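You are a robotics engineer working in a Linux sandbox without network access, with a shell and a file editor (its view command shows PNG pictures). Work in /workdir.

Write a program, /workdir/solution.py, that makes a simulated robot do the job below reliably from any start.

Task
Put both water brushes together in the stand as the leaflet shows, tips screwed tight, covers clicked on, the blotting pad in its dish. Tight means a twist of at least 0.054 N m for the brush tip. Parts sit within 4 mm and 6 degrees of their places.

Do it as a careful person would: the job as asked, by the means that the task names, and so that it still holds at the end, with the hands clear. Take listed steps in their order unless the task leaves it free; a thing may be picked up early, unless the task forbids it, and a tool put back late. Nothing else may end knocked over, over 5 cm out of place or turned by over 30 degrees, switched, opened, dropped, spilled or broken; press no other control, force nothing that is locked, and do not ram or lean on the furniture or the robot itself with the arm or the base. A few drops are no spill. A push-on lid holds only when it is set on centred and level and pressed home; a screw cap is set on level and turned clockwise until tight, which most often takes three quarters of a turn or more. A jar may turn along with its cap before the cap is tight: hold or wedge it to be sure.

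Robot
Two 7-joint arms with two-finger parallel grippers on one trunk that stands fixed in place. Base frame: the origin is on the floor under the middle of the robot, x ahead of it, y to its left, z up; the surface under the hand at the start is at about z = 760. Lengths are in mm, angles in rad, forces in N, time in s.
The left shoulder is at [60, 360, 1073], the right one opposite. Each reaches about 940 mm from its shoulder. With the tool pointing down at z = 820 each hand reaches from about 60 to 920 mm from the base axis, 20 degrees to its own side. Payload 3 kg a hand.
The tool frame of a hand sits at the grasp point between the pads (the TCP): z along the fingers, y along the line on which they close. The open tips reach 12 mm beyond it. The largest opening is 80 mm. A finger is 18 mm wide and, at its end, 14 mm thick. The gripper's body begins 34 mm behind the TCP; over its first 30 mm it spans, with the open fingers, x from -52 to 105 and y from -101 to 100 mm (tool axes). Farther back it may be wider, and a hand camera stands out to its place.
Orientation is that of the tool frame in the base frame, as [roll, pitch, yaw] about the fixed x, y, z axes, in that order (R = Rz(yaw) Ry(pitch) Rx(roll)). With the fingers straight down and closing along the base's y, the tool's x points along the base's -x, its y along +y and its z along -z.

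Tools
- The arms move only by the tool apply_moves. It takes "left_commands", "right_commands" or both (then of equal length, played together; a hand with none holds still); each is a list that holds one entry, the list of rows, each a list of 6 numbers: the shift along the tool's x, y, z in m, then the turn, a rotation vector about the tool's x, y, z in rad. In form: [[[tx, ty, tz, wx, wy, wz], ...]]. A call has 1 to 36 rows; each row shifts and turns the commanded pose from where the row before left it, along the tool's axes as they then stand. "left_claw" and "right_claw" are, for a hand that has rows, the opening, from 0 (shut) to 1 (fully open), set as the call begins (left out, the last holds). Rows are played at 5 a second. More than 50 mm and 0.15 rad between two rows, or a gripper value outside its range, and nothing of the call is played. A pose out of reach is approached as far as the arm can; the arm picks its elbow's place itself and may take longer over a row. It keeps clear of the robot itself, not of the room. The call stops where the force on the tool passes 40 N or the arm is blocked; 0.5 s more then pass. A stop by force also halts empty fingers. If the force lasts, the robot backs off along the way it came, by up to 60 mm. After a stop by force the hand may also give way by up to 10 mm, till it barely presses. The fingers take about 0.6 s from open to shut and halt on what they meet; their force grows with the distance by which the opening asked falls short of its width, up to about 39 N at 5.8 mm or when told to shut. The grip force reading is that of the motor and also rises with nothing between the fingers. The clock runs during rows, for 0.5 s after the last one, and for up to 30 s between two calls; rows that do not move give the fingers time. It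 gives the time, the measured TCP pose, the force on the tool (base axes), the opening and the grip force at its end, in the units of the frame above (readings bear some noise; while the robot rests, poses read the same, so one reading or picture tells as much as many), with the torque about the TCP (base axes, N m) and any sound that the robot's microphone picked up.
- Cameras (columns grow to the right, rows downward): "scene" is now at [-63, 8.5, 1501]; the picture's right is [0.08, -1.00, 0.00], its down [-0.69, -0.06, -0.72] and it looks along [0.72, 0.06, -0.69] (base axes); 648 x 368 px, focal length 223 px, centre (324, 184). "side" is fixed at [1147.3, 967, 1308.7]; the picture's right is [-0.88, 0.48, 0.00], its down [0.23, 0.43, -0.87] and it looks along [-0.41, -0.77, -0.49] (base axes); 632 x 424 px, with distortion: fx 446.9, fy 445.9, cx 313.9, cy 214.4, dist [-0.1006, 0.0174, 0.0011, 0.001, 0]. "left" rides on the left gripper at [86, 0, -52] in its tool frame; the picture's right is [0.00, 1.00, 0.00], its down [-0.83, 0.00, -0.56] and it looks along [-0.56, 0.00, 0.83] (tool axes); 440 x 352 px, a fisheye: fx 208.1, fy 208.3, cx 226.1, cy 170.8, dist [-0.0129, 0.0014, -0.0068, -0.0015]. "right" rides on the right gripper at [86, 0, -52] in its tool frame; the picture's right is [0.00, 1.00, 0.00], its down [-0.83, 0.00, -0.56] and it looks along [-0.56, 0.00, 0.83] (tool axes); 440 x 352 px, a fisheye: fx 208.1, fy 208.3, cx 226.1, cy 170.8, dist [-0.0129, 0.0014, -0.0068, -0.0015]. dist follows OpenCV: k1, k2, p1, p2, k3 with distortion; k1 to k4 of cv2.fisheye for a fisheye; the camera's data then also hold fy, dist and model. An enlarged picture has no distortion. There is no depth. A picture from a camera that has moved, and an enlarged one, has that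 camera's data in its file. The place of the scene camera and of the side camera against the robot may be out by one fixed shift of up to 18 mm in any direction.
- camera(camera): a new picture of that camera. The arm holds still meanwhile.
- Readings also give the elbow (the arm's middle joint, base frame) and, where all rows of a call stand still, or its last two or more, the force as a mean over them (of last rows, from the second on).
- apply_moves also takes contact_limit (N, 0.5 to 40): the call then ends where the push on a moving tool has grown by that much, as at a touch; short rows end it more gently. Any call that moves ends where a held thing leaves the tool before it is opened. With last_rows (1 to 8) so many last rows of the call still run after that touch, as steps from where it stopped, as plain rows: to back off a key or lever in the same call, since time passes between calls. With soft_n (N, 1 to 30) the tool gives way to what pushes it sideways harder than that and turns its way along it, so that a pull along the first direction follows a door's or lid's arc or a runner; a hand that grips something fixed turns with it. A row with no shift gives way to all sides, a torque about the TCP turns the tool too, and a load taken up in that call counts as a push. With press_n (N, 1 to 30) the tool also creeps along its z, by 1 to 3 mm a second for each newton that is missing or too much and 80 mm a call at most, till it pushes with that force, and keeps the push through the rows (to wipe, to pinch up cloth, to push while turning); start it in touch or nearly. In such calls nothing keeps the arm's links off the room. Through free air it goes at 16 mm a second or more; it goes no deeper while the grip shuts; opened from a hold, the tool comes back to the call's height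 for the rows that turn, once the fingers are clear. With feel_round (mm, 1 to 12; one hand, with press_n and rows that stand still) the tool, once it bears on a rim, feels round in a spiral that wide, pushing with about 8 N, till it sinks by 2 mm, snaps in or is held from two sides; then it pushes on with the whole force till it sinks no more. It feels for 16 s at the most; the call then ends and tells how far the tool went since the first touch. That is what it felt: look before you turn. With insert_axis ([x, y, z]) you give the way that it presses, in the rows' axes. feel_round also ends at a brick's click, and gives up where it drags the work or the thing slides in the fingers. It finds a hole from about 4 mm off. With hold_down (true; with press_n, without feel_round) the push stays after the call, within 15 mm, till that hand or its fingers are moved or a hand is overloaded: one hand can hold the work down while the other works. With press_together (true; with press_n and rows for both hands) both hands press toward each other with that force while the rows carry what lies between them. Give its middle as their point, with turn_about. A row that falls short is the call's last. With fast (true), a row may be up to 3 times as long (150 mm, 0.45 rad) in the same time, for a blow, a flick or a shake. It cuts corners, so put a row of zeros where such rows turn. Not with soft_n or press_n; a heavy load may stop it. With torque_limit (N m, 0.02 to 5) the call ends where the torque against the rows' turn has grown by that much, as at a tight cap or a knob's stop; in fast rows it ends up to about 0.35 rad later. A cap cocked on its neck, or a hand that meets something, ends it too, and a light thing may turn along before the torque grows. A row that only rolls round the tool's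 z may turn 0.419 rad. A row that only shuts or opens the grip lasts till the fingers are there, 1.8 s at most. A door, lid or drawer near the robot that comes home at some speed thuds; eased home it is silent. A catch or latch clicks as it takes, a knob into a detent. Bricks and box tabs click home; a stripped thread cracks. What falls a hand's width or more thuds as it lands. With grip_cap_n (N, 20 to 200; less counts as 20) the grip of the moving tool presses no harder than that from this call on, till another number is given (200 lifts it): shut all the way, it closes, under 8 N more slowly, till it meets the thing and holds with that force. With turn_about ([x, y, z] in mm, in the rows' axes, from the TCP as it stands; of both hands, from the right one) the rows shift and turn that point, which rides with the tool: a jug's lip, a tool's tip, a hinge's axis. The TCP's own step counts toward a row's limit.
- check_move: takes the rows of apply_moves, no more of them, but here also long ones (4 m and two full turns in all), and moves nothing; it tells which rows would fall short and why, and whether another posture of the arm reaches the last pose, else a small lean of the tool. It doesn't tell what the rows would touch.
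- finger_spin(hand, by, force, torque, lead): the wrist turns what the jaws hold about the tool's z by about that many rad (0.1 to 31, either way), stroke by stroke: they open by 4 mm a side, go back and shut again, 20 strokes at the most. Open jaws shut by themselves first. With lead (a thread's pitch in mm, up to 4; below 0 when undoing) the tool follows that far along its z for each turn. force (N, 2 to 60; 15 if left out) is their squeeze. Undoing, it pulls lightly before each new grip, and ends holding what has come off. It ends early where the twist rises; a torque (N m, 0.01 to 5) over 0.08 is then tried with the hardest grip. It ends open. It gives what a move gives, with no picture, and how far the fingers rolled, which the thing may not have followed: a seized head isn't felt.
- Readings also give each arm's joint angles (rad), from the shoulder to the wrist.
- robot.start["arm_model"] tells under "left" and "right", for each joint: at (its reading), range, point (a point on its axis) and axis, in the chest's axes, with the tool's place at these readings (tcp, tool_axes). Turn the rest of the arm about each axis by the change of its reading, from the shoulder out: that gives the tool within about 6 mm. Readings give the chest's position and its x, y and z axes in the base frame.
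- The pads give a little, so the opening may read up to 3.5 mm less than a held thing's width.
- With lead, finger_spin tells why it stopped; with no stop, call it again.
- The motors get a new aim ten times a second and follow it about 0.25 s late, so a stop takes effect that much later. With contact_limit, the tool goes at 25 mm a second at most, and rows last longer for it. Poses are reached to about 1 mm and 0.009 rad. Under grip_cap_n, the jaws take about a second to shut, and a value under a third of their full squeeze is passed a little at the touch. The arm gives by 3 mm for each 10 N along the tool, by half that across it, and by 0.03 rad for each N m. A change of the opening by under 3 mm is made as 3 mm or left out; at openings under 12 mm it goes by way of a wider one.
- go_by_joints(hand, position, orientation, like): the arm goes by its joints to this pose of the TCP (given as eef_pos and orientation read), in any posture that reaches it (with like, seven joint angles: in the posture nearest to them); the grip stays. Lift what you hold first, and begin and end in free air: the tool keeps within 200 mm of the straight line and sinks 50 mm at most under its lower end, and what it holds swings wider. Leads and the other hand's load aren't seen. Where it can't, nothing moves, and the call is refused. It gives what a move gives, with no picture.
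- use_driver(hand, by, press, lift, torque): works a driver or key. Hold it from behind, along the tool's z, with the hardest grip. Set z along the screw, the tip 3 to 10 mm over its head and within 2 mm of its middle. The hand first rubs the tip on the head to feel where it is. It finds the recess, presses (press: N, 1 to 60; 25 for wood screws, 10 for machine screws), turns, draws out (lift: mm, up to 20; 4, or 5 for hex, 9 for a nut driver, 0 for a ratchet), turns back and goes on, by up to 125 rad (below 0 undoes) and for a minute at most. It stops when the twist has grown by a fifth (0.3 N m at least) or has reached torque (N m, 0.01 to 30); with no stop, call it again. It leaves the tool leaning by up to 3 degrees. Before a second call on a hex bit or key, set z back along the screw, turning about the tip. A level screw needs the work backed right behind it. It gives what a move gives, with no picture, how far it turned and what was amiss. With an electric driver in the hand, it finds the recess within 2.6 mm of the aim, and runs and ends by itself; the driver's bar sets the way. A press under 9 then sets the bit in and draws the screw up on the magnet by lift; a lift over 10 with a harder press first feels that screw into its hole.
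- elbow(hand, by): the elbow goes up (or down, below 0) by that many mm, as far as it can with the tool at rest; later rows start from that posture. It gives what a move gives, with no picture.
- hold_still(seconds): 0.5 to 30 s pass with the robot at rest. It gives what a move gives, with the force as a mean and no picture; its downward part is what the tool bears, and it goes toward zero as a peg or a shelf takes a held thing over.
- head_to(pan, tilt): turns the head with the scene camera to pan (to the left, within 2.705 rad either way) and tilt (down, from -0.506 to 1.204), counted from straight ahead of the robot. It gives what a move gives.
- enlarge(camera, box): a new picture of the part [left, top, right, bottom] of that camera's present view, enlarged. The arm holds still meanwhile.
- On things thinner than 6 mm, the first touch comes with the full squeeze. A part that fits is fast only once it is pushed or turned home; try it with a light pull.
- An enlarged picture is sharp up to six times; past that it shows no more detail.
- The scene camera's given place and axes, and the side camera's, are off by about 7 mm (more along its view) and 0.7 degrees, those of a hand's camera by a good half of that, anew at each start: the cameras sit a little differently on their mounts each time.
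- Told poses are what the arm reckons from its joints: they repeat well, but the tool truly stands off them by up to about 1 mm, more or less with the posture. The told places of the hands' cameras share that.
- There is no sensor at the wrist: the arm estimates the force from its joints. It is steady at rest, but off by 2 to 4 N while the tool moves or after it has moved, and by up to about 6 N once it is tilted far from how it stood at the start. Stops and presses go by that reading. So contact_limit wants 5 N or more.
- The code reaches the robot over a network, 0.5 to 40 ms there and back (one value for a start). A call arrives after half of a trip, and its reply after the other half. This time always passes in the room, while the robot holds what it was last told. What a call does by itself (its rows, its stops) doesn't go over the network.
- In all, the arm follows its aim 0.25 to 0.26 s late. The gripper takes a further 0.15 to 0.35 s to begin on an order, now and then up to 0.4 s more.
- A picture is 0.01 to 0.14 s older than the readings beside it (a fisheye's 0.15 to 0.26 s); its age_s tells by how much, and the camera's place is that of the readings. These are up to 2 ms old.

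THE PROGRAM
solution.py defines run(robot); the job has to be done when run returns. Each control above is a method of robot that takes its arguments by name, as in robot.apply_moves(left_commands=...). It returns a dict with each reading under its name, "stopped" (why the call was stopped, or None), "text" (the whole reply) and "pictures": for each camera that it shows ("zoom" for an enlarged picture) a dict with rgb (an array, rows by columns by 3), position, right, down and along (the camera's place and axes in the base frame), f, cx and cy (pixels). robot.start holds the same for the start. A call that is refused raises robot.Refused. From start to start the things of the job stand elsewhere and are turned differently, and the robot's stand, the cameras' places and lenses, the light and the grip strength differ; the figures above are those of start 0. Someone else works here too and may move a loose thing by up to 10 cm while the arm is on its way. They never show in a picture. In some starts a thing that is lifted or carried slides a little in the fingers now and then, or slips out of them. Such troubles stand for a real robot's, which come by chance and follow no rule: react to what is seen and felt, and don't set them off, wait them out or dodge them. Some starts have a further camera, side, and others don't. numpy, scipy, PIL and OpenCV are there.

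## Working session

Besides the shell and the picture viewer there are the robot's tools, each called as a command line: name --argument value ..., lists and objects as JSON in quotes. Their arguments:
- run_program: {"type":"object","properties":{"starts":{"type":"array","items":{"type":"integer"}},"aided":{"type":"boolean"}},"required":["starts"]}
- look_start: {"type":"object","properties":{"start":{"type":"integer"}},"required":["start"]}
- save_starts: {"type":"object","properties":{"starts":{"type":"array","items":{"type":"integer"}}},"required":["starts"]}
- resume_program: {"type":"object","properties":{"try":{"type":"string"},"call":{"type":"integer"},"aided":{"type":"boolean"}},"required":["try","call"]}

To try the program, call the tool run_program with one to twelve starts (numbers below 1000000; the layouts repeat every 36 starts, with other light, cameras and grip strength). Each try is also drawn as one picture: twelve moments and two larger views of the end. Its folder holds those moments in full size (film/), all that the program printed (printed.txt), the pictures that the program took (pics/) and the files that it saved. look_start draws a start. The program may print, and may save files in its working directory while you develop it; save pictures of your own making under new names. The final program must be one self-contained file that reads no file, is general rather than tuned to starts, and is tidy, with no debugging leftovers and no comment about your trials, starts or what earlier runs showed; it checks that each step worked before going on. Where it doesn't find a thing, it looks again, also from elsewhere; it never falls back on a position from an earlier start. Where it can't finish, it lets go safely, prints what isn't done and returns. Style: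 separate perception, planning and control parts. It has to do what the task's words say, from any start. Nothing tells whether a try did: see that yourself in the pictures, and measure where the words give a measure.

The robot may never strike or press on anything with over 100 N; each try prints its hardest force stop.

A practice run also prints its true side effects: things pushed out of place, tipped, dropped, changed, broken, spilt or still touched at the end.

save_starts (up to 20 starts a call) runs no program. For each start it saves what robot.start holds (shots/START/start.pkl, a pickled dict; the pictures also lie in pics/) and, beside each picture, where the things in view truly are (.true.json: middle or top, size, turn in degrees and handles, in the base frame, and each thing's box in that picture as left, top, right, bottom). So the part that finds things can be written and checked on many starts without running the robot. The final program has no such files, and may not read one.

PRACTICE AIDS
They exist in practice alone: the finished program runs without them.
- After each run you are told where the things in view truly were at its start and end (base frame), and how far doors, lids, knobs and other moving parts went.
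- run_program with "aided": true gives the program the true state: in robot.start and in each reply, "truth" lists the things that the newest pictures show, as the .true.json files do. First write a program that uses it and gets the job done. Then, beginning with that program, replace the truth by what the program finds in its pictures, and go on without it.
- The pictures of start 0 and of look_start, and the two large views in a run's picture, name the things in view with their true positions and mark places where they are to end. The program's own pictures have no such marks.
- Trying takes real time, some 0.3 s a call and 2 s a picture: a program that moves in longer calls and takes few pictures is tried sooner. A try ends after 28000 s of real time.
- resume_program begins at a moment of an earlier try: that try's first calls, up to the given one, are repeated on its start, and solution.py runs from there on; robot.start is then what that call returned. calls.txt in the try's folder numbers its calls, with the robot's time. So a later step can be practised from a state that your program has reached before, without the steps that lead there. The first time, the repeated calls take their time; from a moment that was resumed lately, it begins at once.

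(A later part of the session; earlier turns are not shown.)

```bash
cd /workdir; cat dev/src/c_*.py
```

```text
# ======================================================================================
# Perception
# ======================================================================================

def camera_pose(picture):
    rotation = np.column_stack([picture['right'], picture['down'], picture['along']])
    return pose(picture['position'], Rotation.from_matrix(rotation).as_matrix())


class View:
    """An undistorted picture with the place of its camera."""

    def __init__(self, picture, correction=np.eye(4), balance=None, screens=()):
        self.rgb = picture['rgb'].astype(np.float32) * (1.0 if balance is None else balance)
        self.frame = camera_pose(picture) @ correction
        self.focal, self.centre = picture['f'], np.array([picture['cx'], picture['cy']]) - 0.5
        self.size = np.array(self.rgb.shape[1::-1])
        self.screens = list(screens)

    @property
    def eye(self):
        return self.frame[:3, 3]

    def project(self, points, frame=None):
        frame = self.frame if frame is None else frame
        local = (points - frame[:3, 3]) @ frame[:3, :3]
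        return self.centre + self.focal * local[..., :2] / np.maximum(local[..., 2:], 1.0)

    def rays(self, pixels):
        local = np.concatenate([(pixels - self.centre) / self.focal, np.ones_like(pixels[..., :1])], axis=-1)
        return unit(local @ self.frame[:3, :3].T)

    def shows(self, points, boxes=()):
        """Which points lie in the picture and behind neither the hand nor one of the boxes."""
        pixels = self.project(points)
        shown = ((pixels > 2) & (pixels < self.size - 3)).all(axis=-1)
        for box in [*self.screens, *boxes]:
            shown &= ~box.hides(self.eye, points)
        return shown

    def sample(self, image, points):
        """The values of an image of this view at points in space; zero outside it."""
        pixels = self.project(points).astype(np.float32)
        if pixels.ndim == 2:
            return cv2.remap(image, pixels[None], None, cv2.INTER_LINEAR)[0]
        return cv2.remap(image, pixels, None, cv2.INTER_LINEAR)


def plane_grid(frame, low, high, step):
    """Points on a frame's xy plane; rows run along x."""
    x, y = np.meshgrid(*(np.arange(a, b + step / 2, step) for a, b in zip(low, high)), indexing='ij')
    return transform(frame, np.stack([x, y, np.zeros_like(x)], axis=-1))


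def stand_pattern(step):
    """The stand's top from above: white, with dark holes and a coloured label before each."""
    points = plane_grid(np.eye(4), (-32, -46), (32, 48), step)
    x, y = points[..., 0], points[..., 1]
    pattern = np.full(points.shape, 200, np.float32)
    for colour, middle in HOLES.items():
        pattern[(np.abs(x) < HOLE_HALF[0]) & (np.abs(y - middle) < HOLE_HALF[1])] = 90
        label = (np.abs(x + 15.8) < 3) & (np.abs(y - middle) < 10)
        pattern[label] = (45, 95, 180) if colour == 'blue' else (205, 120, 45)
    return cv2.GaussianBlur(pattern, (0, 0), 1.2 / step)


def spot_stand(view, around, reach):
    """The best match for the stand's top within reach of a pose: its score and pose."""
    step = 2.0 if reach > 100 else 1.0
    pattern = stand_pattern(step)
    best = (-1.0, around)
    for angle in np.arange(-30, 31, 3) * DEG:
        frame = around @ pose(rotation=turn(Z * angle))
        grid = plane_grid(frame, (-reach - 32, -reach - 46), (reach + 32, reach + 48), step)
        scores = cv2.matchTemplate(view.sample(view.rgb, grid), pattern, cv2.TM_CCOEFF_NORMED)
        row, column = np.unravel_index(np.nan_to_num(scores).argmax(), scores.shape)
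        if scores[row, column] > best[0]:
            best = (float(scores[row, column]), frame @ pose((row * step - reach, column * step - reach, 0)))
    return best


def find_edges(image, pixels, normals, reach, falling):
    """Looks along the normals for edges; gives their places and which were found.

    With falling, the image is a single channel that has to fall along the normal.
    """
    spacing = 0.25
    offsets = np.arange(-reach - 1, reach + 1.01, spacing)
    lines = pixels[:, None] + normals[:, None] * offsets[None, :, None]
    channels = [map_coordinates(channel, [lines[..., 1], lines[..., 0]], order=3, mode='nearest', prefilter=False)
                for channel in cv2.split(image)]
    slopes = np.gradient(channels, spacing, axis=2)
    strength = -slopes[0] if falling else np.sqrt((slopes ** 2).mean(axis=0))
    peaks = np.zeros_like(strength)
    inner = strength[:, 1:-1]
    peaks[:, 1:-1] = inner * ((inner >= strength[:, :-2]) & (inner > strength[:, 2:]))
    best = (peaks * np.exp(-0.5 * (offsets / (0.8 * reach)) ** 2)).argmax(axis=1).clip(1, len(offsets) - 2)
    before, peak, after = (strength[np.arange(len(best)), best + k] for k in (-1, 0, 1))
    fraction = np.clip(0.5 * (before - after) / np.minimum(before - 2 * peak + after, -1e-6), -1, 1)
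    found = peaks[np.arange(len(best)), best] > 2.5
    return pixels + normals * (offsets[best] + spacing * fraction)[:, None], found


@dataclass
class Fit:
    frame: np.ndarray
    support: float
    correction: np.ndarray = None
    cover: float = 0.0


def fit_edges(views, outline, guess, spread, reaches, pivot=np.zeros(3), mount_spread=np.zeros(6), falling=False):
    """Moves a thing, and maybe the camera on its mount, until its outline lies on edges in the views.

    outline(view, frame) gives points in the thing's frame and their normals in the picture.
    The spreads say how far each of the six freedoms may be off; zero fixes it.
    """
    spreads = np.concatenate([spread, mount_spread])
    free = spreads > 0

    def unpack(values):
        steps = np.zeros(12)
        steps[free] = values * spreads[free]
        return nudged(guess, steps[:6], pivot), nudged(np.eye(4), steps[6:])

    def misses(values, matches):
        frame, correction = unpack(values)
        return np.concatenate([((view.project(transform(frame, points), view.frame @ correction) - edges)
                                * normals).sum(axis=1) for view, points, normals, edges in matches])

    images = [view.rgb.min(axis=2) if falling else view.rgb for view in views]
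    values, support = np.zeros(free.sum()), 0.0
    for reach in reaches:
        frame, correction = unpack(values)
        matches, total = [], 0
        for view, image in zip(views, images):
            points, normals = outline(view, frame)
            if len(points):
                pixels = view.project(transform(frame, points), view.frame @ correction)
                edges, found = find_edges(image, pixels, normals, reach, falling)
                matches.append((view, points[found], normals[found], edges[found]))
                total += len(points)
        if sum(len(match[1]) for match in matches) < 12:
            return Fit(guess, 0.0, np.eye(4))
        scale = max(0.5, reach / 5)

        def residuals(trial):
            relative = misses(trial, matches) / scale
            return np.concatenate([0.5 * np.sign(relative) * np.sqrt(np.log1p(relative ** 2)), trial])

        values = least_squares(residuals, values, max_nfev=25).x
        support = (np.abs(misses(values, matches)) < 1.3).sum() / total
    frame, correction = unpack(values)
    return Fit(frame, support, correction)


def fit_stand(views, guess, boxes=(), spread=(3, 3, 1, 0, 0, 0.03), reaches=(8, 5, 3, 2), **options):
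    points, outward = stand_outline()

    def outline(view, frame):
        placed = transform(frame, points)
        pixels = view.project(placed)
        along = unit(view.project(transform(frame, points + np.cross(outward, Z))) - pixels)
        normals = along[:, ::-1] * (1, -1)
        normals *= np.sign(((view.project(transform(frame, points + outward)) - pixels) * normals).sum(axis=1))[:, None]
        shown = view.shows(placed + Z * 0.5, [*boxes, stand_boxes(frame)[0]])
        return points[shown], normals[shown]

    return fit_edges(views, outline, guess, np.array(spread, float), reaches, falling=True, **options)


def calibrate(views, guess):
    """Finds the stand, and how a hand's camera truly sits, from views of it from several sides."""
    spotted = [spot_stand(view, guess, 40) for view in views]
    views = [view for view, (score, _) in zip(views, spotted) if score > 0.6]
    frames = [frame for score, frame in spotted if score > 0.6]
    if len(views) < 3:
        return Fit(guess, 0.0)
    inside = plane_grid(np.eye(4), (-20, -35), (20, 35), 10).reshape(-1, 3)
    heading = np.median([heading_of(frame[:3, 0]) for frame in frames])
    guess = pose(np.mean([frame[:3, 3] for frame in frames], axis=0), turn(Z * heading))
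    mount_spread = np.array([5, 5, 5, 0.01, 0.01, 0.01])

    def misses(values):
        frame, correction = nudged(guess, [*values[:2], 0, 0, 0, 0]), nudged(np.eye(4), values[2:] * mount_spread)
        return np.concatenate([*((view.project(transform(frame, inside), view.frame @ correction)
                                  - view.project(transform(seen, inside))).ravel() / 20
                                 for view, seen in zip(views, frames)), values[2:]])

    values = least_squares(misses, np.zeros(8)).x
    rough = nudged(np.eye(4), values[2:] * mount_spread)
    for view in views:
        view.frame = view.frame @ rough
    fit = fit_stand(views, nudged(guess, [*values[:2], 0, 0, 0, 0]), spread=(5, 5, 0.15, 0, 0, 0.05),
                    reaches=(10, 7, 5, 3, 2), mount_spread=mount_spread)
    for view in views:
        view.frame = view.frame @ fit.correction
    return Fit(fit.frame, fit.support, rough @ fit.correction)


def white_balance(views, stand):
    """The gains that make the stand's top grey."""
    patch = plane_grid(stand, (12, -42), (30, 45), 3).reshape(-1, 3)
    whites = [np.median(view.sample(view.rgb, patch[view.shows(patch)]), axis=0)
              for view in views if view.shows(patch).any()]
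    white = np.median([colour / colour.mean() for colour in whites], axis=0)
    return (1 / white).astype(np.float32)


def colour_evidence(view, colour):
    """From 1 where a pixel surely has the colour to -1 where it surely has not."""
    smooth = cv2.GaussianBlur(view.rgb, (0, 0), 0.8)
    red, green, blue = cv2.split(np.log(smooth + 4))
    reddish, yellowish = red - green, green - blue
    tests = {'orange': [(reddish - 0.25 * yellowish - 0.165) / 0.03, (yellowish - 0.35 * reddish) / 0.05],
             'blue': [(-reddish - 0.2) / 0.06, (-yellowish - 0.17) / 0.05],
             'magenta': [(reddish - 0.4) / 0.1, (0.05 - yellowish) / 0.06]}[colour]
    return np.clip(np.minimum.reduce([*tests, (smooth.max(axis=2) - 18) / 8]), -1, 1)


def paper_evidence(view):
    """1 on white paper, -1 on wood, 0 elsewhere."""
    hue, saturation, value = cv2.split(cv2.cvtColor(cv2.GaussianBlur(view.rgb, (0, 0), 1), cv2.COLOR_RGB2HSV))
    paper = (saturation < 0.14) & (value > 0.5 * np.percentile(value, 90))
    wood = (saturation > 0.24) & (hue > 15) & (hue < 55)
    return paper.astype(np.float32) - wood


def fill_hull(canvas, pixels, value=1):
    hull = cv2.convexHull(np.round(pixels * 16).astype(np.int32))
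    cv2.fillConvexPoly(canvas, hull, value, cv2.LINE_8, 4)


def nearest_last(shape, eye):
    """The pieces of a shape in the order in which they cover each other, for an eye in its frame."""
    def depth(piece):
        heights = piece[0][:, 2]
        return abs(np.clip(eye[2], heights.min(), heights.max()) - eye[2])

    return sorted(shape.pieces, key=depth, reverse=True)


def lying(shape, middle, heading):
    """The pose of a part that lies on a level surface, its middle over a point of that surface."""
    if shape is PAD:
        return pose(middle, turn(Z * heading))
    droop, height = {'barrel': (0, 6.5), 'tip': (10 * DEG, 5.7), 'cover': (0, 7.5)}[shape.name]
    rotation = axes(level(heading) * math.cos(droop) - Z * math.sin(droop), Z)
    return pose(middle + Z * height, rotation) @ pose(-shape.middle)


def evidence_without(view, colour, others, ceiling):
    """Colour evidence that is at most the ceiling where other parts of that colour are."""
    evidence = colour_evidence(view, colour)
    taken = np.zeros(evidence.shape, np.uint8)
    for other in others:
        if other.colour == colour and (transform(inverse(view.frame), other.extent(0))[:, 2] > 5).all():
            for vertices, _ in other.shape.pieces:
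                grown = vertices + 1.2 * unit(vertices - vertices.mean(axis=0))
                fill_hull(taken, view.project(transform(other.frame, grown)))
    evidence[taken > 0] = np.minimum(evidence[taken > 0], ceiling)
    return evidence


def spotting_template(shape, heading, ray, reach):
    """Weights that reward colour on a lying part and punish it beside the part, in steps of 1 mm."""
    frame = lying(shape, np.zeros(3), heading)
    inside = np.zeros((2 * reach + 1, 2 * reach + 1), np.uint8)
    for vertices, material in nearest_last(shape, transform(inverse(frame), -ray)):
        points = transform(frame, vertices)
        shadow = points[:, :2] - points[:, 2:] * ray[:2] / ray[2]
        fill_hull(inside, shadow[:, ::-1] + reach, int(material == 'colour'))
    inside = cv2.erode(inside, np.ones((2, 2), np.uint8))
    ring = cv2.dilate(inside, np.ones((9, 9), np.uint8)) - cv2.dilate(inside, np.ones((3, 3), np.uint8))
    return (inside / inside.sum() - 0.8 * ring / ring.sum()).astype(np.float32) / 1.8


def spot_part(view, part, surface, low, high, others, boxes):
    """Places on a surface where the part may lie, best first, each with a score of up to 1."""
    shape = part.shape
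    grid = plane_grid(surface, low, high, 1.0)
    evidence = view.sample(evidence_without(view, part.colour, others, -0.5) + 1, grid) - 1
    coloured = evidence > -0.5
    evidence[coloured] = np.where(view.shows(grid[coloured] + Z, boxes), evidence[coloured], -0.5)
    count, _, blobs, _ = cv2.connectedComponentsWithStats(
        cv2.morphologyEx((evidence > 0).astype(np.uint8), cv2.MORPH_CLOSE, np.ones((5, 5), np.uint8)))
    reach = int(0.5 * shape.length) + 36
    evidence = cv2.copyMakeBorder(evidence, *[reach + 20] * 4, cv2.BORDER_CONSTANT, value=-1)
    found = []
    for left, top, width, height, area in blobs[1:count]:
        if not 120 < area < 7000:
            continue
        window = evidence[top:top + height + 2 * reach + 40, left:left + width + 2 * reach + 40]
        ray = (grid[top + height // 2, left + width // 2] - view.eye) @ surface[:3, :3]
        trials = []
        for heading in np.arange(0, 90 if shape is PAD else 360, 7.5) * DEG:
            scores = cv2.matchTemplate(window, spotting_template(shape, heading, ray, reach), cv2.TM_CCORR)
            row, column = np.unravel_index(scores.argmax(), scores.shape)
            middle = np.array([low[0] + top + row - 20, low[1] + left + column - 20, 0.0])
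            trials.append((float(scores[row, column]), surface @ lying(shape, middle, heading)))
        found.append(max(trials, key=lambda entry: entry[0]))
    return sorted(found, key=lambda entry: -entry[0])


def spot_parts(view, parts, surface, low, high, known, boxes):
    """Where several parts lie, as far as the view shows them; the clearest are settled first."""
    found, known = {}, list(known)
    for colour in {part.colour: None for part in parts}:
        wanted = [part for part in parts if part.colour == colour]
        while wanted:
            best = [(*spot, part) for part in wanted
                    for spot in spot_part(view, part, surface, low, high, known, boxes)[:1]]
            score, frame, part = max(best, key=lambda entry: entry[0] + entry[2].shape.length / 600, default=(0, 0, 0))
            if score < 0.5:
                break
            found[part] = frame
            known.append(Part(part.shape, colour, frame))
            wanted.remove(part)
    return found


def search(score, spread, rounds=7, tries=120):
    """The step within about the spread that scores best, by ever narrower random trials."""
    random = np.random.default_rng(0)
    best, width = np.zeros(len(spread)), np.array(spread, float)
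    middle = best
    for _ in range(rounds):
        steps = np.vstack([best, middle + width * random.standard_normal((tries, len(spread)))])
        order = np.argsort([-score(step) for step in steps])
        elite = steps[order[:tries // 8]]
        best, middle, width = elite[0], elite[:tries // 16].mean(axis=0), 0.75 * elite.std(axis=0) + 0.3 * width
    return best


class Silhouette:
    """Scores poses of a shape by how well its coloured pieces cover the evidence of a view."""

    def __init__(self, view, shape, evidence, guess, slack, boxes=()):
        self.view = view
        vertices = shape.vertices()
        pixels = view.project(transform(guess, corners(vertices.min(axis=0) - slack, vertices.max(axis=0) + slack)))
        self.low = np.clip(pixels.min(axis=0), 0, view.size - 8).astype(int)
        high = np.clip(pixels.max(axis=0), self.low + 8, view.size).astype(int)
        crop = evidence[self.low[1]:high[1], self.low[0]:high[0]]
        self.scale = min(1.0, 150 / max(crop.shape))
        self.evidence = cv2.resize(crop, None, fx=self.scale, fy=self.scale, interpolation=cv2.INTER_AREA)
        rows, columns = np.indices(self.evidence.shape)
        rays = view.rays((np.stack([columns, rows], axis=-1) + 0.5) / self.scale - 0.5 + self.low)
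        nearest = np.linalg.norm(transform(guess, vertices) - view.eye, axis=1).min()
        self.evidence[~view.shows(view.eye + rays * nearest, boxes)] = 0
        self.coloured = np.maximum(self.evidence, 0)
        self.pieces = nearest_last(shape, transform(inverse(guess), view.eye))
        self.area = max(1, np.count_nonzero(self.draw(guess) == 1))

    def draw(self, frame):
        """1 on the coloured pieces and 2 on the others."""
        canvas = np.zeros(self.evidence.shape, np.uint8)
        eye = inverse(frame) @ self.view.frame
        for vertices, material in self.pieces:
            pixels = (self.view.project(vertices, eye) + 0.5 - self.low) * self.scale - 0.5
            fill_hull(canvas, pixels, 1 if material == 'colour' else 2)
        return canvas

    def score(self, frame):
        canvas = self.draw(frame)
        return (self.evidence[canvas == 1].sum() - self.coloured[canvas == 2].sum()) / self.area

    def cover(self, frame):
        """The share of the coloured pieces, as far as they are in sight, that shows the colour."""
        inside = self.evidence[self.draw(frame) == 1]
        return np.count_nonzero(inside > 0) / max(np.count_nonzero(inside), 0.25 * self.area)


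def shape_outline(shape, boxes):
    """An outline function for fit_edges: where a shape's pieces stand out from what is behind them."""
    def outline(view, frame):
        pieces = nearest_last(shape, transform(inverse(frame), view.eye))
        pixels = [view.project(transform(frame, vertices)) for vertices, _ in pieces]
        loops = [cv2.convexHull(points.astype(np.float32), returnPoints=False)[:, 0] for points in pixels]
        all_points, all_normals = [], []
        for k, ((vertices, material), loop) in enumerate(zip(pieces, loops)):
            following = np.roll(loop, -1)
            sides = pixels[k][following] - pixels[k][loop]
            lengths = np.linalg.norm(sides, axis=1) + 1e-9
            ends = np.cumsum(lengths)
            marks = np.arange(2, ends[-1], max(4, ends[-1] / 150))
            side = np.searchsorted(ends, marks)
            share = (1 - (ends[side] - marks) / lengths[side])[:, None]
            points = (1 - share) * vertices[loop[side]] + share * vertices[following[side]]
            normals = sides[side][:, ::-1] * (1, -1) / lengths[side, None]
            beside = view.project(transform(frame, points)) + 1.5 * normals
            keep = view.shows(transform(frame, points), boxes)
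            for j, (_, other_material) in enumerate(pieces):
                if j > k or (j < k and other_material == material):
                    hull = pixels[j][loops[j]].astype(np.float32)
                    keep &= np.array([cv2.pointPolygonTest(hull, tuple(p), False) < 0 for p in beside.tolist()], bool)
            all_points.append(points[keep])
            all_normals.append(normals[keep])
        return np.vstack(all_points), np.vstack(all_normals)

    return outline


def fit_part(views, part, guess, spread, others=(), boxes=(), pivot=None):
    """The pose of a part near a guess, first by its colour and then by its edges."""
    shape, spread = part.shape, np.array(spread, float)
    pivot = shape.middle if pivot is None else pivot
    slack = 2.5 * spread[:3].max() + 4
    silhouettes = [Silhouette(view, shape, evidence_without(view, part.colour, others, 0), guess, slack, boxes)
                   for view in views]

    def score(step):
        frame = nudged(guess, step, pivot)
        unlikely = ((step / np.maximum(spread, 1e-9)) ** 2).sum()
        return np.mean([silhouette.score(frame) for silhouette in silhouettes]) - 0.003 * unlikely

    rough = nudged(guess, search(score, spread), pivot)
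    scale = np.mean([view.focal / np.linalg.norm(view.eye - transform(rough, pivot)) for view in views])
    reaches = [max(2.0, mm * scale) for mm in (1.5, 1.0, 0.7, 0.4, 0.3)]
    fit = fit_edges(views, shape_outline(shape, boxes), rough, spread, reaches, pivot)
    fit.cover = np.mean([silhouette.cover(fit.frame) for silhouette in silhouettes])
    return fit


def bore_darkness(views, frame):
    """How much darker the middle of a round part's foot is than its rim, in the views that face it."""
    darkness = []
    for view in views:
        if -frame[:3, 2] @ unit(view.eye - frame[:3, 3]) > 0.2:
            brightness = view.rgb.max(axis=2)
            bore, rim = (np.median(view.sample(brightness, transform(frame, section(radius, radius, 0))))
                         for radius in (3.0, 6.5))
            darkness.append(1 - bore / max(rim, 1))
    return max(darkness, default=0.0)


def crossing(eyes, points):
    """The point nearest to the rays from some eyes through some points; near the points if that is vague."""
    normal, target = 0.002 * np.eye(3), 0.002 * np.mean(points, axis=0)
    for eye, point in zip(eyes, points):
        across = np.eye(3) - np.outer(unit(point - eye), unit(point - eye))
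        normal, target = normal + across, target + across @ eye
    return np.linalg.solve(normal, target)


def measure_lying(views, part, others, boxes):
    """The pose of a loose part from close views, or None if it is not in them."""
    shape = part.shape
    surface = pose(part.hub - Z * transform(lying(shape, np.zeros(3), 0), shape.hub)[2])
    spots = [(view, *spot) for view in views
             for spot in spot_part(view, part, surface, (-75, -75), (75, 75), others, boxes)[:1] if spot[0] > 0.4]
    if not spots:
        return None
    hub = crossing([view.eye for view, _, _ in spots], [transform(frame, shape.hub) for _, _, frame in spots])
    heading = heading_of(max(spots, key=lambda spot: spot[1])[2][:3, 0 if shape is PAD else 2])
    spread = (2.5, 2.5, 2.5, 0.12, 0.12, 0 if shape.round else 0.08)
    trials = []
    for flip in (0,) if shape is PAD else (0, math.pi):
        guess = lying(shape, np.zeros(3), heading + flip)
        fit = fit_part(views, part, shifted(guess, hub - transform(guess, shape.hub)), spread, others, boxes, shape.hub)
        trials.append((fit.support + fit.cover + (bore_darkness(views, fit.frame) if shape is COVER else 0), fit))
    fit = max(trials, key=lambda trial: trial[0])[1]
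    return fit.frame if fit.cover > 0.72 and fit.support > 0.3 else None


def fit_leaflet(view, board):
    """The near right corner of the leaflet, which stands to the left of the board."""
    slant = LEAFLET_HEIGHT / math.cos(LEAFLET_LEAN)
    sheet = corners((0, 0, 0), (0, LEAFLET_WIDTH, slant)) @ turn(Y * LEAFLET_LEAN).T
    foot = corners((0, 0, 0), (LEAFLET_DEPTH, LEAFLET_WIDTH, 0))
    shape = Shape('leaflet', [(sheet, 'colour'), (foot, 'colour')], [], LEAFLET_HEIGHT)
    guess = board @ pose((-135, 260, -STAND_TO_TABLE))
    silhouette = Silhouette(view, shape, paper_evidence(view), guess, 80)
    step = search(lambda trial: silhouette.score(nudged(guess, trial)), (25, 30, 0, 0, 0, 0.07), rounds=9)
    return nudged(guess, step)
```

```bash
cd /workdir; cat dev/src/d_*.py dev/src/e_*.py
```

```text
# ======================================================================================
# Planning
# ======================================================================================

class Chain:
    """The kinematics of one arm, for many postures at once."""

    JOINT_MARGIN = 0.08
    LEAST_ELBOW_BEND = 0.6

    def __init__(self, model, chest):
        self.reference, self.limits = np.array(model['at']), np.array(model['range'])
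        self.points = transform(chest, model['point'])
        self.axes = unit(model['axis']) @ chest[:3, :3].T
        tool_axes = Rotation.from_matrix(np.array(model['tool_axes']).T).as_matrix()
        self.tool = chest @ pose(model['tcp'], tool_axes)
        self.cross = np.array([np.cross(np.eye(3), axis) for axis in self.axes])
        self.shoulder = self.points[0]

    def forward(self, joints):
        """The tool poses, and a point on and the axis of each joint."""
        change = np.atleast_2d(joints) - self.reference
        count = len(change)
        rotation, shift = np.tile(np.eye(3), (count, 1, 1)), np.zeros((count, 3))
        points, directions = np.empty((count, 7, 3)), np.empty((count, 7, 3))
        sine, versine = np.sin(change)[..., None, None], 1 - np.cos(change)[..., None, None]
        for k, cross in enumerate(self.cross):
            points[:, k], directions[:, k] = rotation @ self.points[k] + shift, rotation @ self.axes[k]
            rotation = rotation @ (np.eye(3) + sine[:, k] * cross + versine[:, k] * (cross @ cross))
            shift = points[:, k] - rotation @ self.points[k]
        link = np.tile(np.eye(4), (count, 1, 1))
        link[:, :3, :3], link[:, :3, 3] = rotation, shift
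        return link @ self.tool, points, directions

    def solve(self, goal, seeds, steps=40):
        """Postures for a tool pose, one from each seed, and which of them reach it."""
        low, high = self.limits[:, 0] + self.JOINT_MARGIN, self.limits[:, 1] - self.JOINT_MARGIN
        low[3] = self.LEAST_ELBOW_BEND
        joints = np.clip(np.atleast_2d(seeds), low, high)
        for _ in range(steps):
            tool, points, directions = self.forward(joints)
            error = np.hstack([(goal[:3, 3] - tool[:, :3, 3]) / 300,
                               turn_vector(goal[:3, :3] @ tool[:, :3, :3].transpose(0, 2, 1))])
            size = np.linalg.norm(error, axis=1)
            if size.max() < 1e-3:
                break
            columns = np.concatenate([np.cross(directions, tool[:, None, :3, 3] - points) / 300, directions], axis=2)
            damping = (1e-4 + 0.02 * size ** 2)[:, None, None] * np.eye(6)
            for _ in range(2):
                normal = columns.transpose(0, 2, 1) @ columns + damping
                step = (columns @ np.linalg.solve(normal, error[..., None]))[..., 0]
                columns[((joints <= low) & (step < 0)) | ((joints >= high) & (step > 0))] = 0
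            step *= 0.5 / np.maximum(0.5, np.abs(step).max(axis=1, keepdims=True))
            joints = np.clip(joints + step, low, high)
        return joints, size < 2e-3

    def strain(self, joints):
        """How awkward postures are: near the joints' ends, stretched, or with the elbow low."""
        room = np.minimum(joints - self.limits[:, 0], self.limits[:, 1] - joints)
        elbow = self.forward(joints)[1][:, 3]
        return (12 * np.maximum(0, 0.45 - room) ** 2 / 0.45).sum(axis=1) + \
            4 * np.maximum(0, 0.8 - joints[:, 3]) + np.maximum(0, 1200 - elbow[:, 2]) / 70

    def spheres(self, joints):
        """Balls round the links of one posture: their middles and radii."""
        tool, points, directions = (values[0] for values in self.forward(joints))
        elbow, wrist, flange = points[3], points[5], points[6]
        balls = [(self.shoulder + share * (elbow - self.shoulder), 75) for share in (0.5, 1)]
        balls += [(elbow + share * (wrist - elbow), 72) for share in (0.25, 0.5, 0.75)]
        balls += [(wrist + directions[5] * side, 58) for side in (-72, 0, 72)]
        balls += [(transform(tool, (0, 0, depth)), 52) for depth in (-135, -175, -215, -250)]
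        balls += [(transform(tool, (0, side, -133)), 28) for side in (-66, 66)]
        middles, radii = zip(*balls)
        return np.array(middles), np.array(radii)


class Planner:
    """Finds postures and ways for one arm among boxes."""

    HAND_MARGIN = 3.0
    JOINT_WEIGHTS = np.array([1, 1, 1, 0.8, 0.5, 0.5, 0.25])

    def __init__(self, chain):
        self.chain = chain
        self.rest = np.array([-0.45, -0.35, 0.0, 2.2, 0.0, 1.0, -0.8])
        self.ready = np.array([0.35, -0.1, 0.0, 2.05, 0.0, 1.15, -0.8])
        random = np.random.default_rng(0)
        spread = np.array([0.4, 0.3, 0.7, 0.4, 1.5, 0.8, 1.7])
        self.seeds = np.array([0.5, 0.5, 0.0, 1.6, 0.0, 1.1, -0.8]) + spread * random.uniform(-1.3, 1.3, (22, 7))

    @staticmethod
    def gap(points, boxes, radii=0.0):
        """The least distance from points, or from balls round them, to boxes."""
        middle = points.mean(axis=0)
        extent = np.linalg.norm(points - middle, axis=1).max() + np.max(radii)
        near = [box for box in boxes if box.distance(middle) < extent + 40]
        return min([40.0] + [(box.distance(points) - radii).min() for box in near])

    def hand_gap(self, tool, opening, boxes):
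        return min(self.gap(transform(tool, finger_points(opening)), boxes),
                   self.gap(transform(tool, HAND_POINTS), boxes) - self.HAND_MARGIN)

    def arm_gap(self, joints, boxes):
        middles, radii = self.chain.spheres(joints)
        return self.gap(middles, boxes, radii)

    def postures(self, goal, boxes, current):
        """The clear postures for a tool pose, best first, each with its cost."""
        if np.linalg.norm(transform(goal, (0, 0, -207)) - self.chain.shoulder) > 812:
            return []
        joints, reached = self.chain.solve(goal, np.vstack([current, self.seeds]))
        joints = joints[reached]
        if not len(joints):
            return []
        costs = self.chain.strain(joints) + 0.5 * np.abs(joints - current) @ self.JOINT_WEIGHTS
        found = []
        for k in np.argsort(costs):
            if len(found) < 5 and all(np.abs(joints[k] - other).max() > 0.25 for _, other in found):
                gap = self.arm_gap(joints[k], boxes)
                if gap > 0:
                    found.append((costs[k] + max(0, 25 - gap) / 15, joints[k]))
        return sorted(found, key=lambda entry: entry[0])

    def follow(self, joints, goals, boxes):
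        """The posture after straight moves through poses, or None if the arm cannot make them."""
        for goal in goals:
            start = self.chain.forward(joints)[0][0]
            distance, angle = difference(start, goal)
            count = max(1, math.ceil(max(distance / 45, angle / 0.3)))
            for k in range(1, count + 1):
                (following,), (reached,) = self.chain.solve(between(start, goal, k / count), joints, 15)
                if not reached or np.abs(following - joints).max() > 0.7 or self.arm_gap(following, boxes) < 0:
                    return None
                joints = following
        return joints

    def entry(self, stations, boxes, current):
        """The postures at the first of some poses from which straight moves lead through the rest."""
        return [(cost + self.chain.strain(last[None])[0], joints)
                for cost, joints in self.postures(stations[0], boxes, current)[:3]
                if (last := self.follow(joints, stations[1:], boxes)) is not None]

    def swing_is_clear(self, start, end, opening, load, boxes):
        """Whether an even move of all joints stays near the straight line and clear of the boxes."""
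        travel = np.abs(end - start).max()
        shares = np.linspace(0, 1, 6 + int(travel * 9))
        path = start + shares[:, None] * (end - start)
        tools = self.chain.forward(path)[0]
        places = tools[:, :3, 3]
        line = places[0] + shares[:, None] * (places[-1] - places[0])
        if np.linalg.norm(places - line, axis=1).max() > 170 or places[:, 2].min() < line[:, 2].min() - 35:
            return False
        for share, joints, tool in zip(shares[1:-1], path[1:-1], tools[1:-1]):
            margin = min(20, 60 * min(share, 1 - share) * travel)
            gaps = [self.hand_gap(tool, opening, boxes), self.arm_gap(joints, boxes)]
            if load is not None:
                gaps.append(self.gap(transform(tool, load), boxes))
            if min(gaps) < margin:
                return False
        return True

    def route(self, start, end, opening, load, boxes):
        """The postures to swing through from start to end, or None."""
        def raised(joints, heights):
            tool = self.chain.forward(joints)[0][0]
            for height in heights:
                inward = unit((self.chain.shoulder - tool[:3, 3]) * (1, 1, 0))
                (above,), (reached,) = self.chain.solve(shifted(tool, (Z + 0.2 * inward) * height), joints)
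                if reached:
                    yield above

        def clear(first, second):
            key = first.tobytes() + second.tobytes()
            if key not in checked:
                checked[key] = self.swing_is_clear(first, second, opening, load, boxes)
            return checked[key]

        checked = {}
        if clear(start, end):
            return [end]
        ups, downs = list(raised(start, (70, 150, 260))), list(raised(end, (70, 150, 260)))
        middles = list(raised((start + end) / 2, (0, 80, 180))) + [self.ready]
        ways = [[via] for trio in itertools.zip_longest(ups, downs, middles) for via in trio if via is not None]
        ways += [[up, down] for up in ups for down in downs]
        ways += [[up, middle, down] for middle in middles for up in ups for down in downs]
        for way in ways:
            stops = [start, *way, end]
            if all(clear(first, second) for first, second in zip(stops, stops[1:])):
                return stops[1:]
        return None


def viewing_poses(mount, target, direction, distance):
    """Tool poses from which the hand's camera sees a target along a direction, clear of the fingers."""
    ray = unit((0, -math.tan(12 * DEG), 1))
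    in_camera = axes(ray, X)
    for roll in np.arange(0, 360, 30) * DEG:
        rotation = axes(direction, X + 0.01 * Y) @ turn(Z * roll) @ in_camera.T
        yield pose(target - unit(direction) * distance, rotation) @ inverse(mount)


@dataclass
class Grasp:
    """A way to take a part: its pose in the tool frame, and the openings before and on it."""
    offset: np.ndarray
    opening: float
    width: float
    cost: float
    for_seating: bool = True


def upright_frame(part):
    """A rod's pose, turned about its axis so that x points up; for a barrel, as nearly as its sides allow."""
    frame = part.frame
    if part.shape.round:
        return pose(frame[:3, 3], axes(frame[:3, 2], Z))
    return max((frame @ pose(rotation=turn(Z * k * math.pi / 2)) for k in range(4)), key=lambda turned: turned[2, 0])


def rod_grasps(part, for_seating):
    """Grasps across a lying rod, each as a list of the same grasp from deep to shallow.

    For seating, the camera is on the side of the rod's top and the hand leans that way, so that it
    points a little down when the rod stands. Any other grasp will do to shift the rod.
    """
    frame = upright_frame(part)
    stations = {'barrel': (50, 44, 56), 'tip': (10, 8, 13), 'cover': (26, 31, 21, 36)}[part.kind]
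    narrow = part.kind == 'barrel' and abs(frame[:3, 0] @ part.frame[:3, 0]) < 0.5
    width = {'barrel': 13 if narrow else 17, 'tip': 16, 'cover': 15}[part.kind]
    if for_seating:
        choices = itertools.product((14, 7, 21, 0, 28, -7), (0, -8, 8), (0,), (0,))
    else:
        choices = itertools.product((10, 0, -12, 22, -24, 34, -36), (0, -8, 8), (0, -18, 18, -36, 36), (0, 180))
    for (lean, roll, skew, flip), station, room in itertools.product(choices, stations, (5.0, 2.5)):
        if not for_seating and skew and station != stations[0]:
            continue
        rotation = turn(X * skew * DEG) @ turn(Z * roll * DEG) @ turn(Y * -lean * DEG) @ axes(-X, Z) @ turn(Z * flip * DEG)
        opening = width / math.cos(skew * DEG) + 18 * abs(math.tan(skew * DEG)) + 2 * room
        cost = abs(lean - 12) / 12 + abs(roll) / 8 + abs(skew) / 12 + abs(station - stations[0]) / 8 + (5 - room) / 2.5
        depths = (2, 4, 5.5, 7, 8.3, 9.5)
        tools = [frame @ pose(Z * station - rotation[:, 2] * depth, rotation) for depth in depths]
        yield [Grasp(inverse(tool) @ part.frame, opening, width, cost + max(0, depth - 5.5) ** 2 / 5, for_seating)
               for tool, depth in zip(tools, depths)]


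def end_grasps(part):
    """Grasps of a lying cover by its two ends, to shift it."""
    frame = upright_frame(part)
    for lean, flip, aside in itertools.product((0, -15, 15, -30, 30, -42, 42), (-90, 90), (0, -4, 4)):
        rotation = turn(Z * lean * DEG) @ axes(-X, Z) @ turn(Z * flip * DEG)
        tools = [frame @ pose(part.shape.middle + Y * aside - rotation[:, 2] * depth, rotation) for depth in (4, 6, 8)]
        yield [Grasp(inverse(tool) @ part.frame, part.shape.length + 8, part.shape.length,
                     3 + abs(lean) / 15 + abs(aside) / 4 + k, False) for k, tool in enumerate(tools)]


def pad_grasps(for_seating):
    """Grasps of the pad by two sides that leave the fingers above the dish's rim."""
    for symmetry, lean, room in itertools.product(symmetries(PAD), (0, -12, 12, -25, 25, -45, 45), (7.0, 3.0)):
        rotation = turn(Y * lean * DEG) @ axes(-Z, X)
        lowest = FINGER_REACH * math.cos(lean * DEG) + 9 * abs(math.sin(lean * DEG))
        place = Z * (12.5 + lowest) - X * rotation[0, 2] * 6
        yield [Grasp(inverse(symmetry @ pose(place, rotation)), 40 + 2 * room, 40, abs(lean) / 12 + (7 - room) / 3, for_seating)]


def clear_grasps(part, boxes, for_seating):
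    """The grasps of a part in which the hand touches nothing else, best first."""
    if part.shape is PAD:
        families = pad_grasps(for_seating)
    else:
        families = rod_grasps(part, for_seating)
        if part.shape is COVER and not for_seating:
            families = itertools.chain(families, end_grasps(part))
    near = [box for box in boxes if box.distance(part.hub) < 180]
    found = []
    for family in families:
        for grasp in family:
            tool = part.frame @ inverse(grasp.offset)
            gap = min(Planner.gap(transform(tool, finger_points(opening)), near) for opening in (grasp.opening, grasp.width))
            if gap > 0.7 and tool[2, 2] < -0.6:
                hand_gap = Planner.gap(transform(tool, HAND_POINTS), near)
                if hand_gap > Planner.HAND_MARGIN:
                    grasp.cost += max(0, 1.5 - gap) + max(0, 10 - hand_gap) / 4
                    found.append(grasp)
                    break
    return sorted(found, key=lambda grasp: grasp.cost)


def centred(offset, shape, width):
    """A part's pose in the tool frame once the fingers have squared it up between them."""
    axis = offset[:3, 2]
    if shape is PAD or width == shape.length:
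        normal = max((sign * column for column in offset[:3, :3].T for sign in (-1, 1)), key=lambda v: v[1])
        pivot, correction = transform(offset, shape.middle), np.cross(normal, Y)
    else:
        pivot = offset[:3, 3] - axis * (axis @ offset[:3, 3])
        correction = np.cross(axis, unit(axis * (1, 0, 1)))
    angle = math.asin(min(1.0, np.linalg.norm(correction)))
    squared = nudged(np.eye(4), [0, -pivot[1], 0, *(correction / np.sinc(angle / math.pi))], pivot)
    return squared @ offset


def nearest_twin(frame, reference, shape):
    """Of the poses that look the same as a pose, the one nearest to a reference."""
    if shape.round:
        return pose(frame[:3, 3], axes(frame[:3, 2], reference[:3, 0]))
    return min((frame @ symmetry for symmetry in symmetries(shape)), key=lambda twin: difference(twin, reference)[1])


# How far above its seat a part first meets something.
ENTRY = {'pad': 10.0, 'barrel': SEAT_DEPTH, 'tip': 4.5, 'cover': 40.0}


def seating_stations(tool, kind):
    """Tool poses for two looks from above the seat, and for the seat itself."""
    back = unit(tool[:3, 0 if kind == 'pad' else 2] * (-1, -1, 0))
    return [shifted(tool, Z * (ENTRY[kind] + 38) + 28 * back), shifted(tool, Z * (ENTRY[kind] + 26)), tool]


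def seatings(planner, part, offset, width, stand, boxes, current):
    """The ways to bring a held part into its seat, best first: cost, symmetry and first posture."""
    options = []
    for symmetry in symmetries(part.shape):
        tool = seat_of(part, stand) @ symmetry @ inverse(offset)
        astray = 0 if part.shape is PAD else angle_between(tool[:3, 2] * (1, 1, 0), stand[:3, 0])
        if astray < 100 * DEG and tool[2, 2] < 0.2:
            gap = planner.hand_gap(tool, width + 10, boxes)
            if gap > 0.5:
                options.append((3 * astray + max(0, 4 - gap) / 3, symmetry, tool))
    found = []
    for cost, symmetry, tool in sorted(options, key=lambda option: option[0])[:4]:
        found += [(cost + effort, symmetry, joints)
                  for effort, joints in planner.entry(seating_stations(tool, part.kind), boxes, current)]
    return sorted(found, key=lambda option: option[0])


def resting_places(part, board, boxes):
    """Free poses on the board before the stand in which to lay a part, best first."""
    places = []
    for x, y, heading in itertools.product((-88, -72, -102), range(-135, 90, 15), range(0, 360, 30)):
        frame = board @ lying(part.shape, np.array([x, y, -STAND_TO_BOARD]), heading * DEG)
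        vertices = transform(frame, part.shape.vertices()[::4])
        gap = Planner.gap(vertices, [box for box in boxes if box.frame[2, 3] > board[2, 3] - STAND_TO_BOARD])
        if gap > 8 and transform(inverse(board), vertices)[:, 0].min() > -124:
            away = abs(math.remainder(heading * DEG - math.pi, 2 * math.pi))
            places.append((1.5 * away + max(0, 30 - gap) / 6 + abs(frame[1, 3]) / 80 + abs(x + 88) / 30, frame))
    return [frame for _, frame in sorted(places, key=lambda place: place[0])]


# ======================================================================================
# Control
# ======================================================================================

class Link:
    """Calls the robot and keeps its newest readings."""

    def __init__(self, robot):
        self.robot, self.readings = robot, dict(robot.start)

    def call(self, name, **arguments):
        try:
            reply = getattr(self.robot, name)(**arguments)
        except self.robot.Refused as refusal:
            raise Trouble(f'{name} was refused: {refusal}') from refusal
        self.readings.update(reply)
        return reply

    def enlarge(self, camera, pixels, limits):
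        """A picture of the part of a camera's view that holds these pixels."""
        middle = (pixels.min(axis=0) + pixels.max(axis=0)) / 2
        half = min(max(18, np.ptp(pixels, axis=0).max() / 2), min(limits) / 2)
        middle = np.clip(middle, half, np.array(limits) - half)
        box = [int(round(value)) for value in (*(middle - half), *(middle + half))]
        return self.call('enlarge', camera=camera, box=box)['pictures']['zoom']


class Arm:
    """One arm with its gripper and camera."""

    MAX_ROWS = 36
    REST_ROW = [0.0] * 6

    def __init__(self, link, side):
        start = link.robot.start
        self.link, self.side = link, side
        chest = pose(start['chest position'], np.array(start['chest axes']).T)
        self.planner = Planner(Chain(start['arm_model'][side], chest))
        self.lens = start['pictures'][side]
        self.aim = self.tool
        self.told_mount = inverse(self.tool) @ camera_pose(self.lens)
        self.correction = np.eye(4)
        self.balance = None

    def reading(self, name):
        return np.array(self.link.readings[f'{self.side}_{name}'], float)

    @property
    def tool(self):
        return pose(self.reading('eef_pos'), Rotation.from_euler('xyz', self.reading('orientation')).as_matrix())

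    @property
    def joints(self):
        return self.reading('joint angles')

    @property
    def opening(self):
        return float(self.reading('gripper_width'))

    @property
    def mount(self):
        return self.told_mount @ self.correction

    def play(self, rows, **options):
        for first in range(0, len(rows), self.MAX_ROWS):
            options[f'{self.side}_commands'] = [rows[first:first + self.MAX_ROWS]]
            reply = self.link.call('apply_moves', **options)
            if reply['stopped']:
                break
        return reply

    def rows_to(self, goal, step):
        distance, angle = difference(self.aim, goal)
        count = max(1, math.ceil(max(distance / step, angle / 0.12)))
        stations = [between(self.aim, goal, k / count) for k in range(count + 1)]
        steps = [inverse(first) @ second for first, second in zip(stations, stations[1:])]
        return [[*(step[:3, 3] / 1000).tolist(), *turn_vector(step[:3, :3]).tolist()] for step in steps]

    def move(self, goal, step=25):
        """A straight move through free air."""
        reply = self.play(self.rows_to(goal, step) + [self.REST_ROW] * 2)
        self.aim = goal
        if reply['stopped']:
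            self.aim = self.tool
            raise Trouble(f'the {self.side} arm was stopped: {reply["stopped"]}')

    def settle(self, goal, tolerance=0.35, step=25):
        """A straight move, corrected until the readings agree with the goal."""
        self.move(goal, step)
        for _ in range(3):
            distance, angle = difference(self.tool, goal)
            if distance < tolerance and angle < tolerance / 70:
                break
            self.aim = self.tool
            self.move(goal, step)

    def touch(self, goal, force=7.0, step=2.0):
        """Moves gently towards a goal; tells whether something was met on the way."""
        reply = self.play(self.rows_to(goal, step), contact_limit=force)
        self.aim = self.tool if reply['stopped'] else goal
        return bool(reply['stopped'])

    def press(self, force):
        """Pushes straight down with a force; tells whether a snap was heard."""
        reply = self.play([self.REST_ROW] * 10, press_n=force, insert_axis=(-self.tool[2, :3]).tolist())
        self.aim = self.tool
        return 'snap' in reply['text'] or 'click' in reply['text']

    def grip(self, opening, **options):
        options[f'{self.side}_claw'] = opening / FULL_OPENING
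        self.play([self.REST_ROW] * 6, **options)

    def swing(self, joints, goal=None):
        """Goes to a posture by the joints."""
        if goal is None:
            goal = self.planner.chain.forward(joints)[0][0]
        reply = self.link.call('go_by_joints', hand=self.side, position=goal[:3, 3].tolist(), like=joints.tolist(),
                               orientation=Rotation.from_matrix(goal[:3, :3]).as_euler('xyz').tolist())
        self.aim = goal
        if reply['stopped']:
            self.aim = self.tool
            raise Trouble(f'the {self.side} arm was stopped: {reply["stopped"]}')

    def spin(self, angle, **options):
        """Screws what the fingers hold; gives how far they rolled and whether the twist stopped them."""
        reply = self.link.call('finger_spin', hand=self.side, by=angle, **options)
        self.aim = self.tool
        lines = [line for line in reply['text'].splitlines() if line.startswith('fingers rolled')]
        rolled = abs(float(lines[0].split(':')[1].split()[0])) if lines else 0.0
        return rolled, 'twist' in (reply['stopped'] or '')

    def look(self, points):
        """An enlarged picture that holds these points."""
        self.link.call('hold_still', seconds=0.5)
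        local = transform(inverse(self.tool @ self.mount), points)
        radius = np.maximum(np.linalg.norm(local[:, :2], axis=1, keepdims=True), 1e-9)
        pixels = local[:, :2] / radius * np.arctan2(radius, local[:, 2:]) * self.lens['f']
        height, width = self.lens['rgb'].shape[:2]
        picture = self.link.enlarge(self.side, pixels + (self.lens['cx'], self.lens['cy']), (width, height))
        return View(picture, self.correction, self.balance, hand_boxes(self.tool, self.opening))
```

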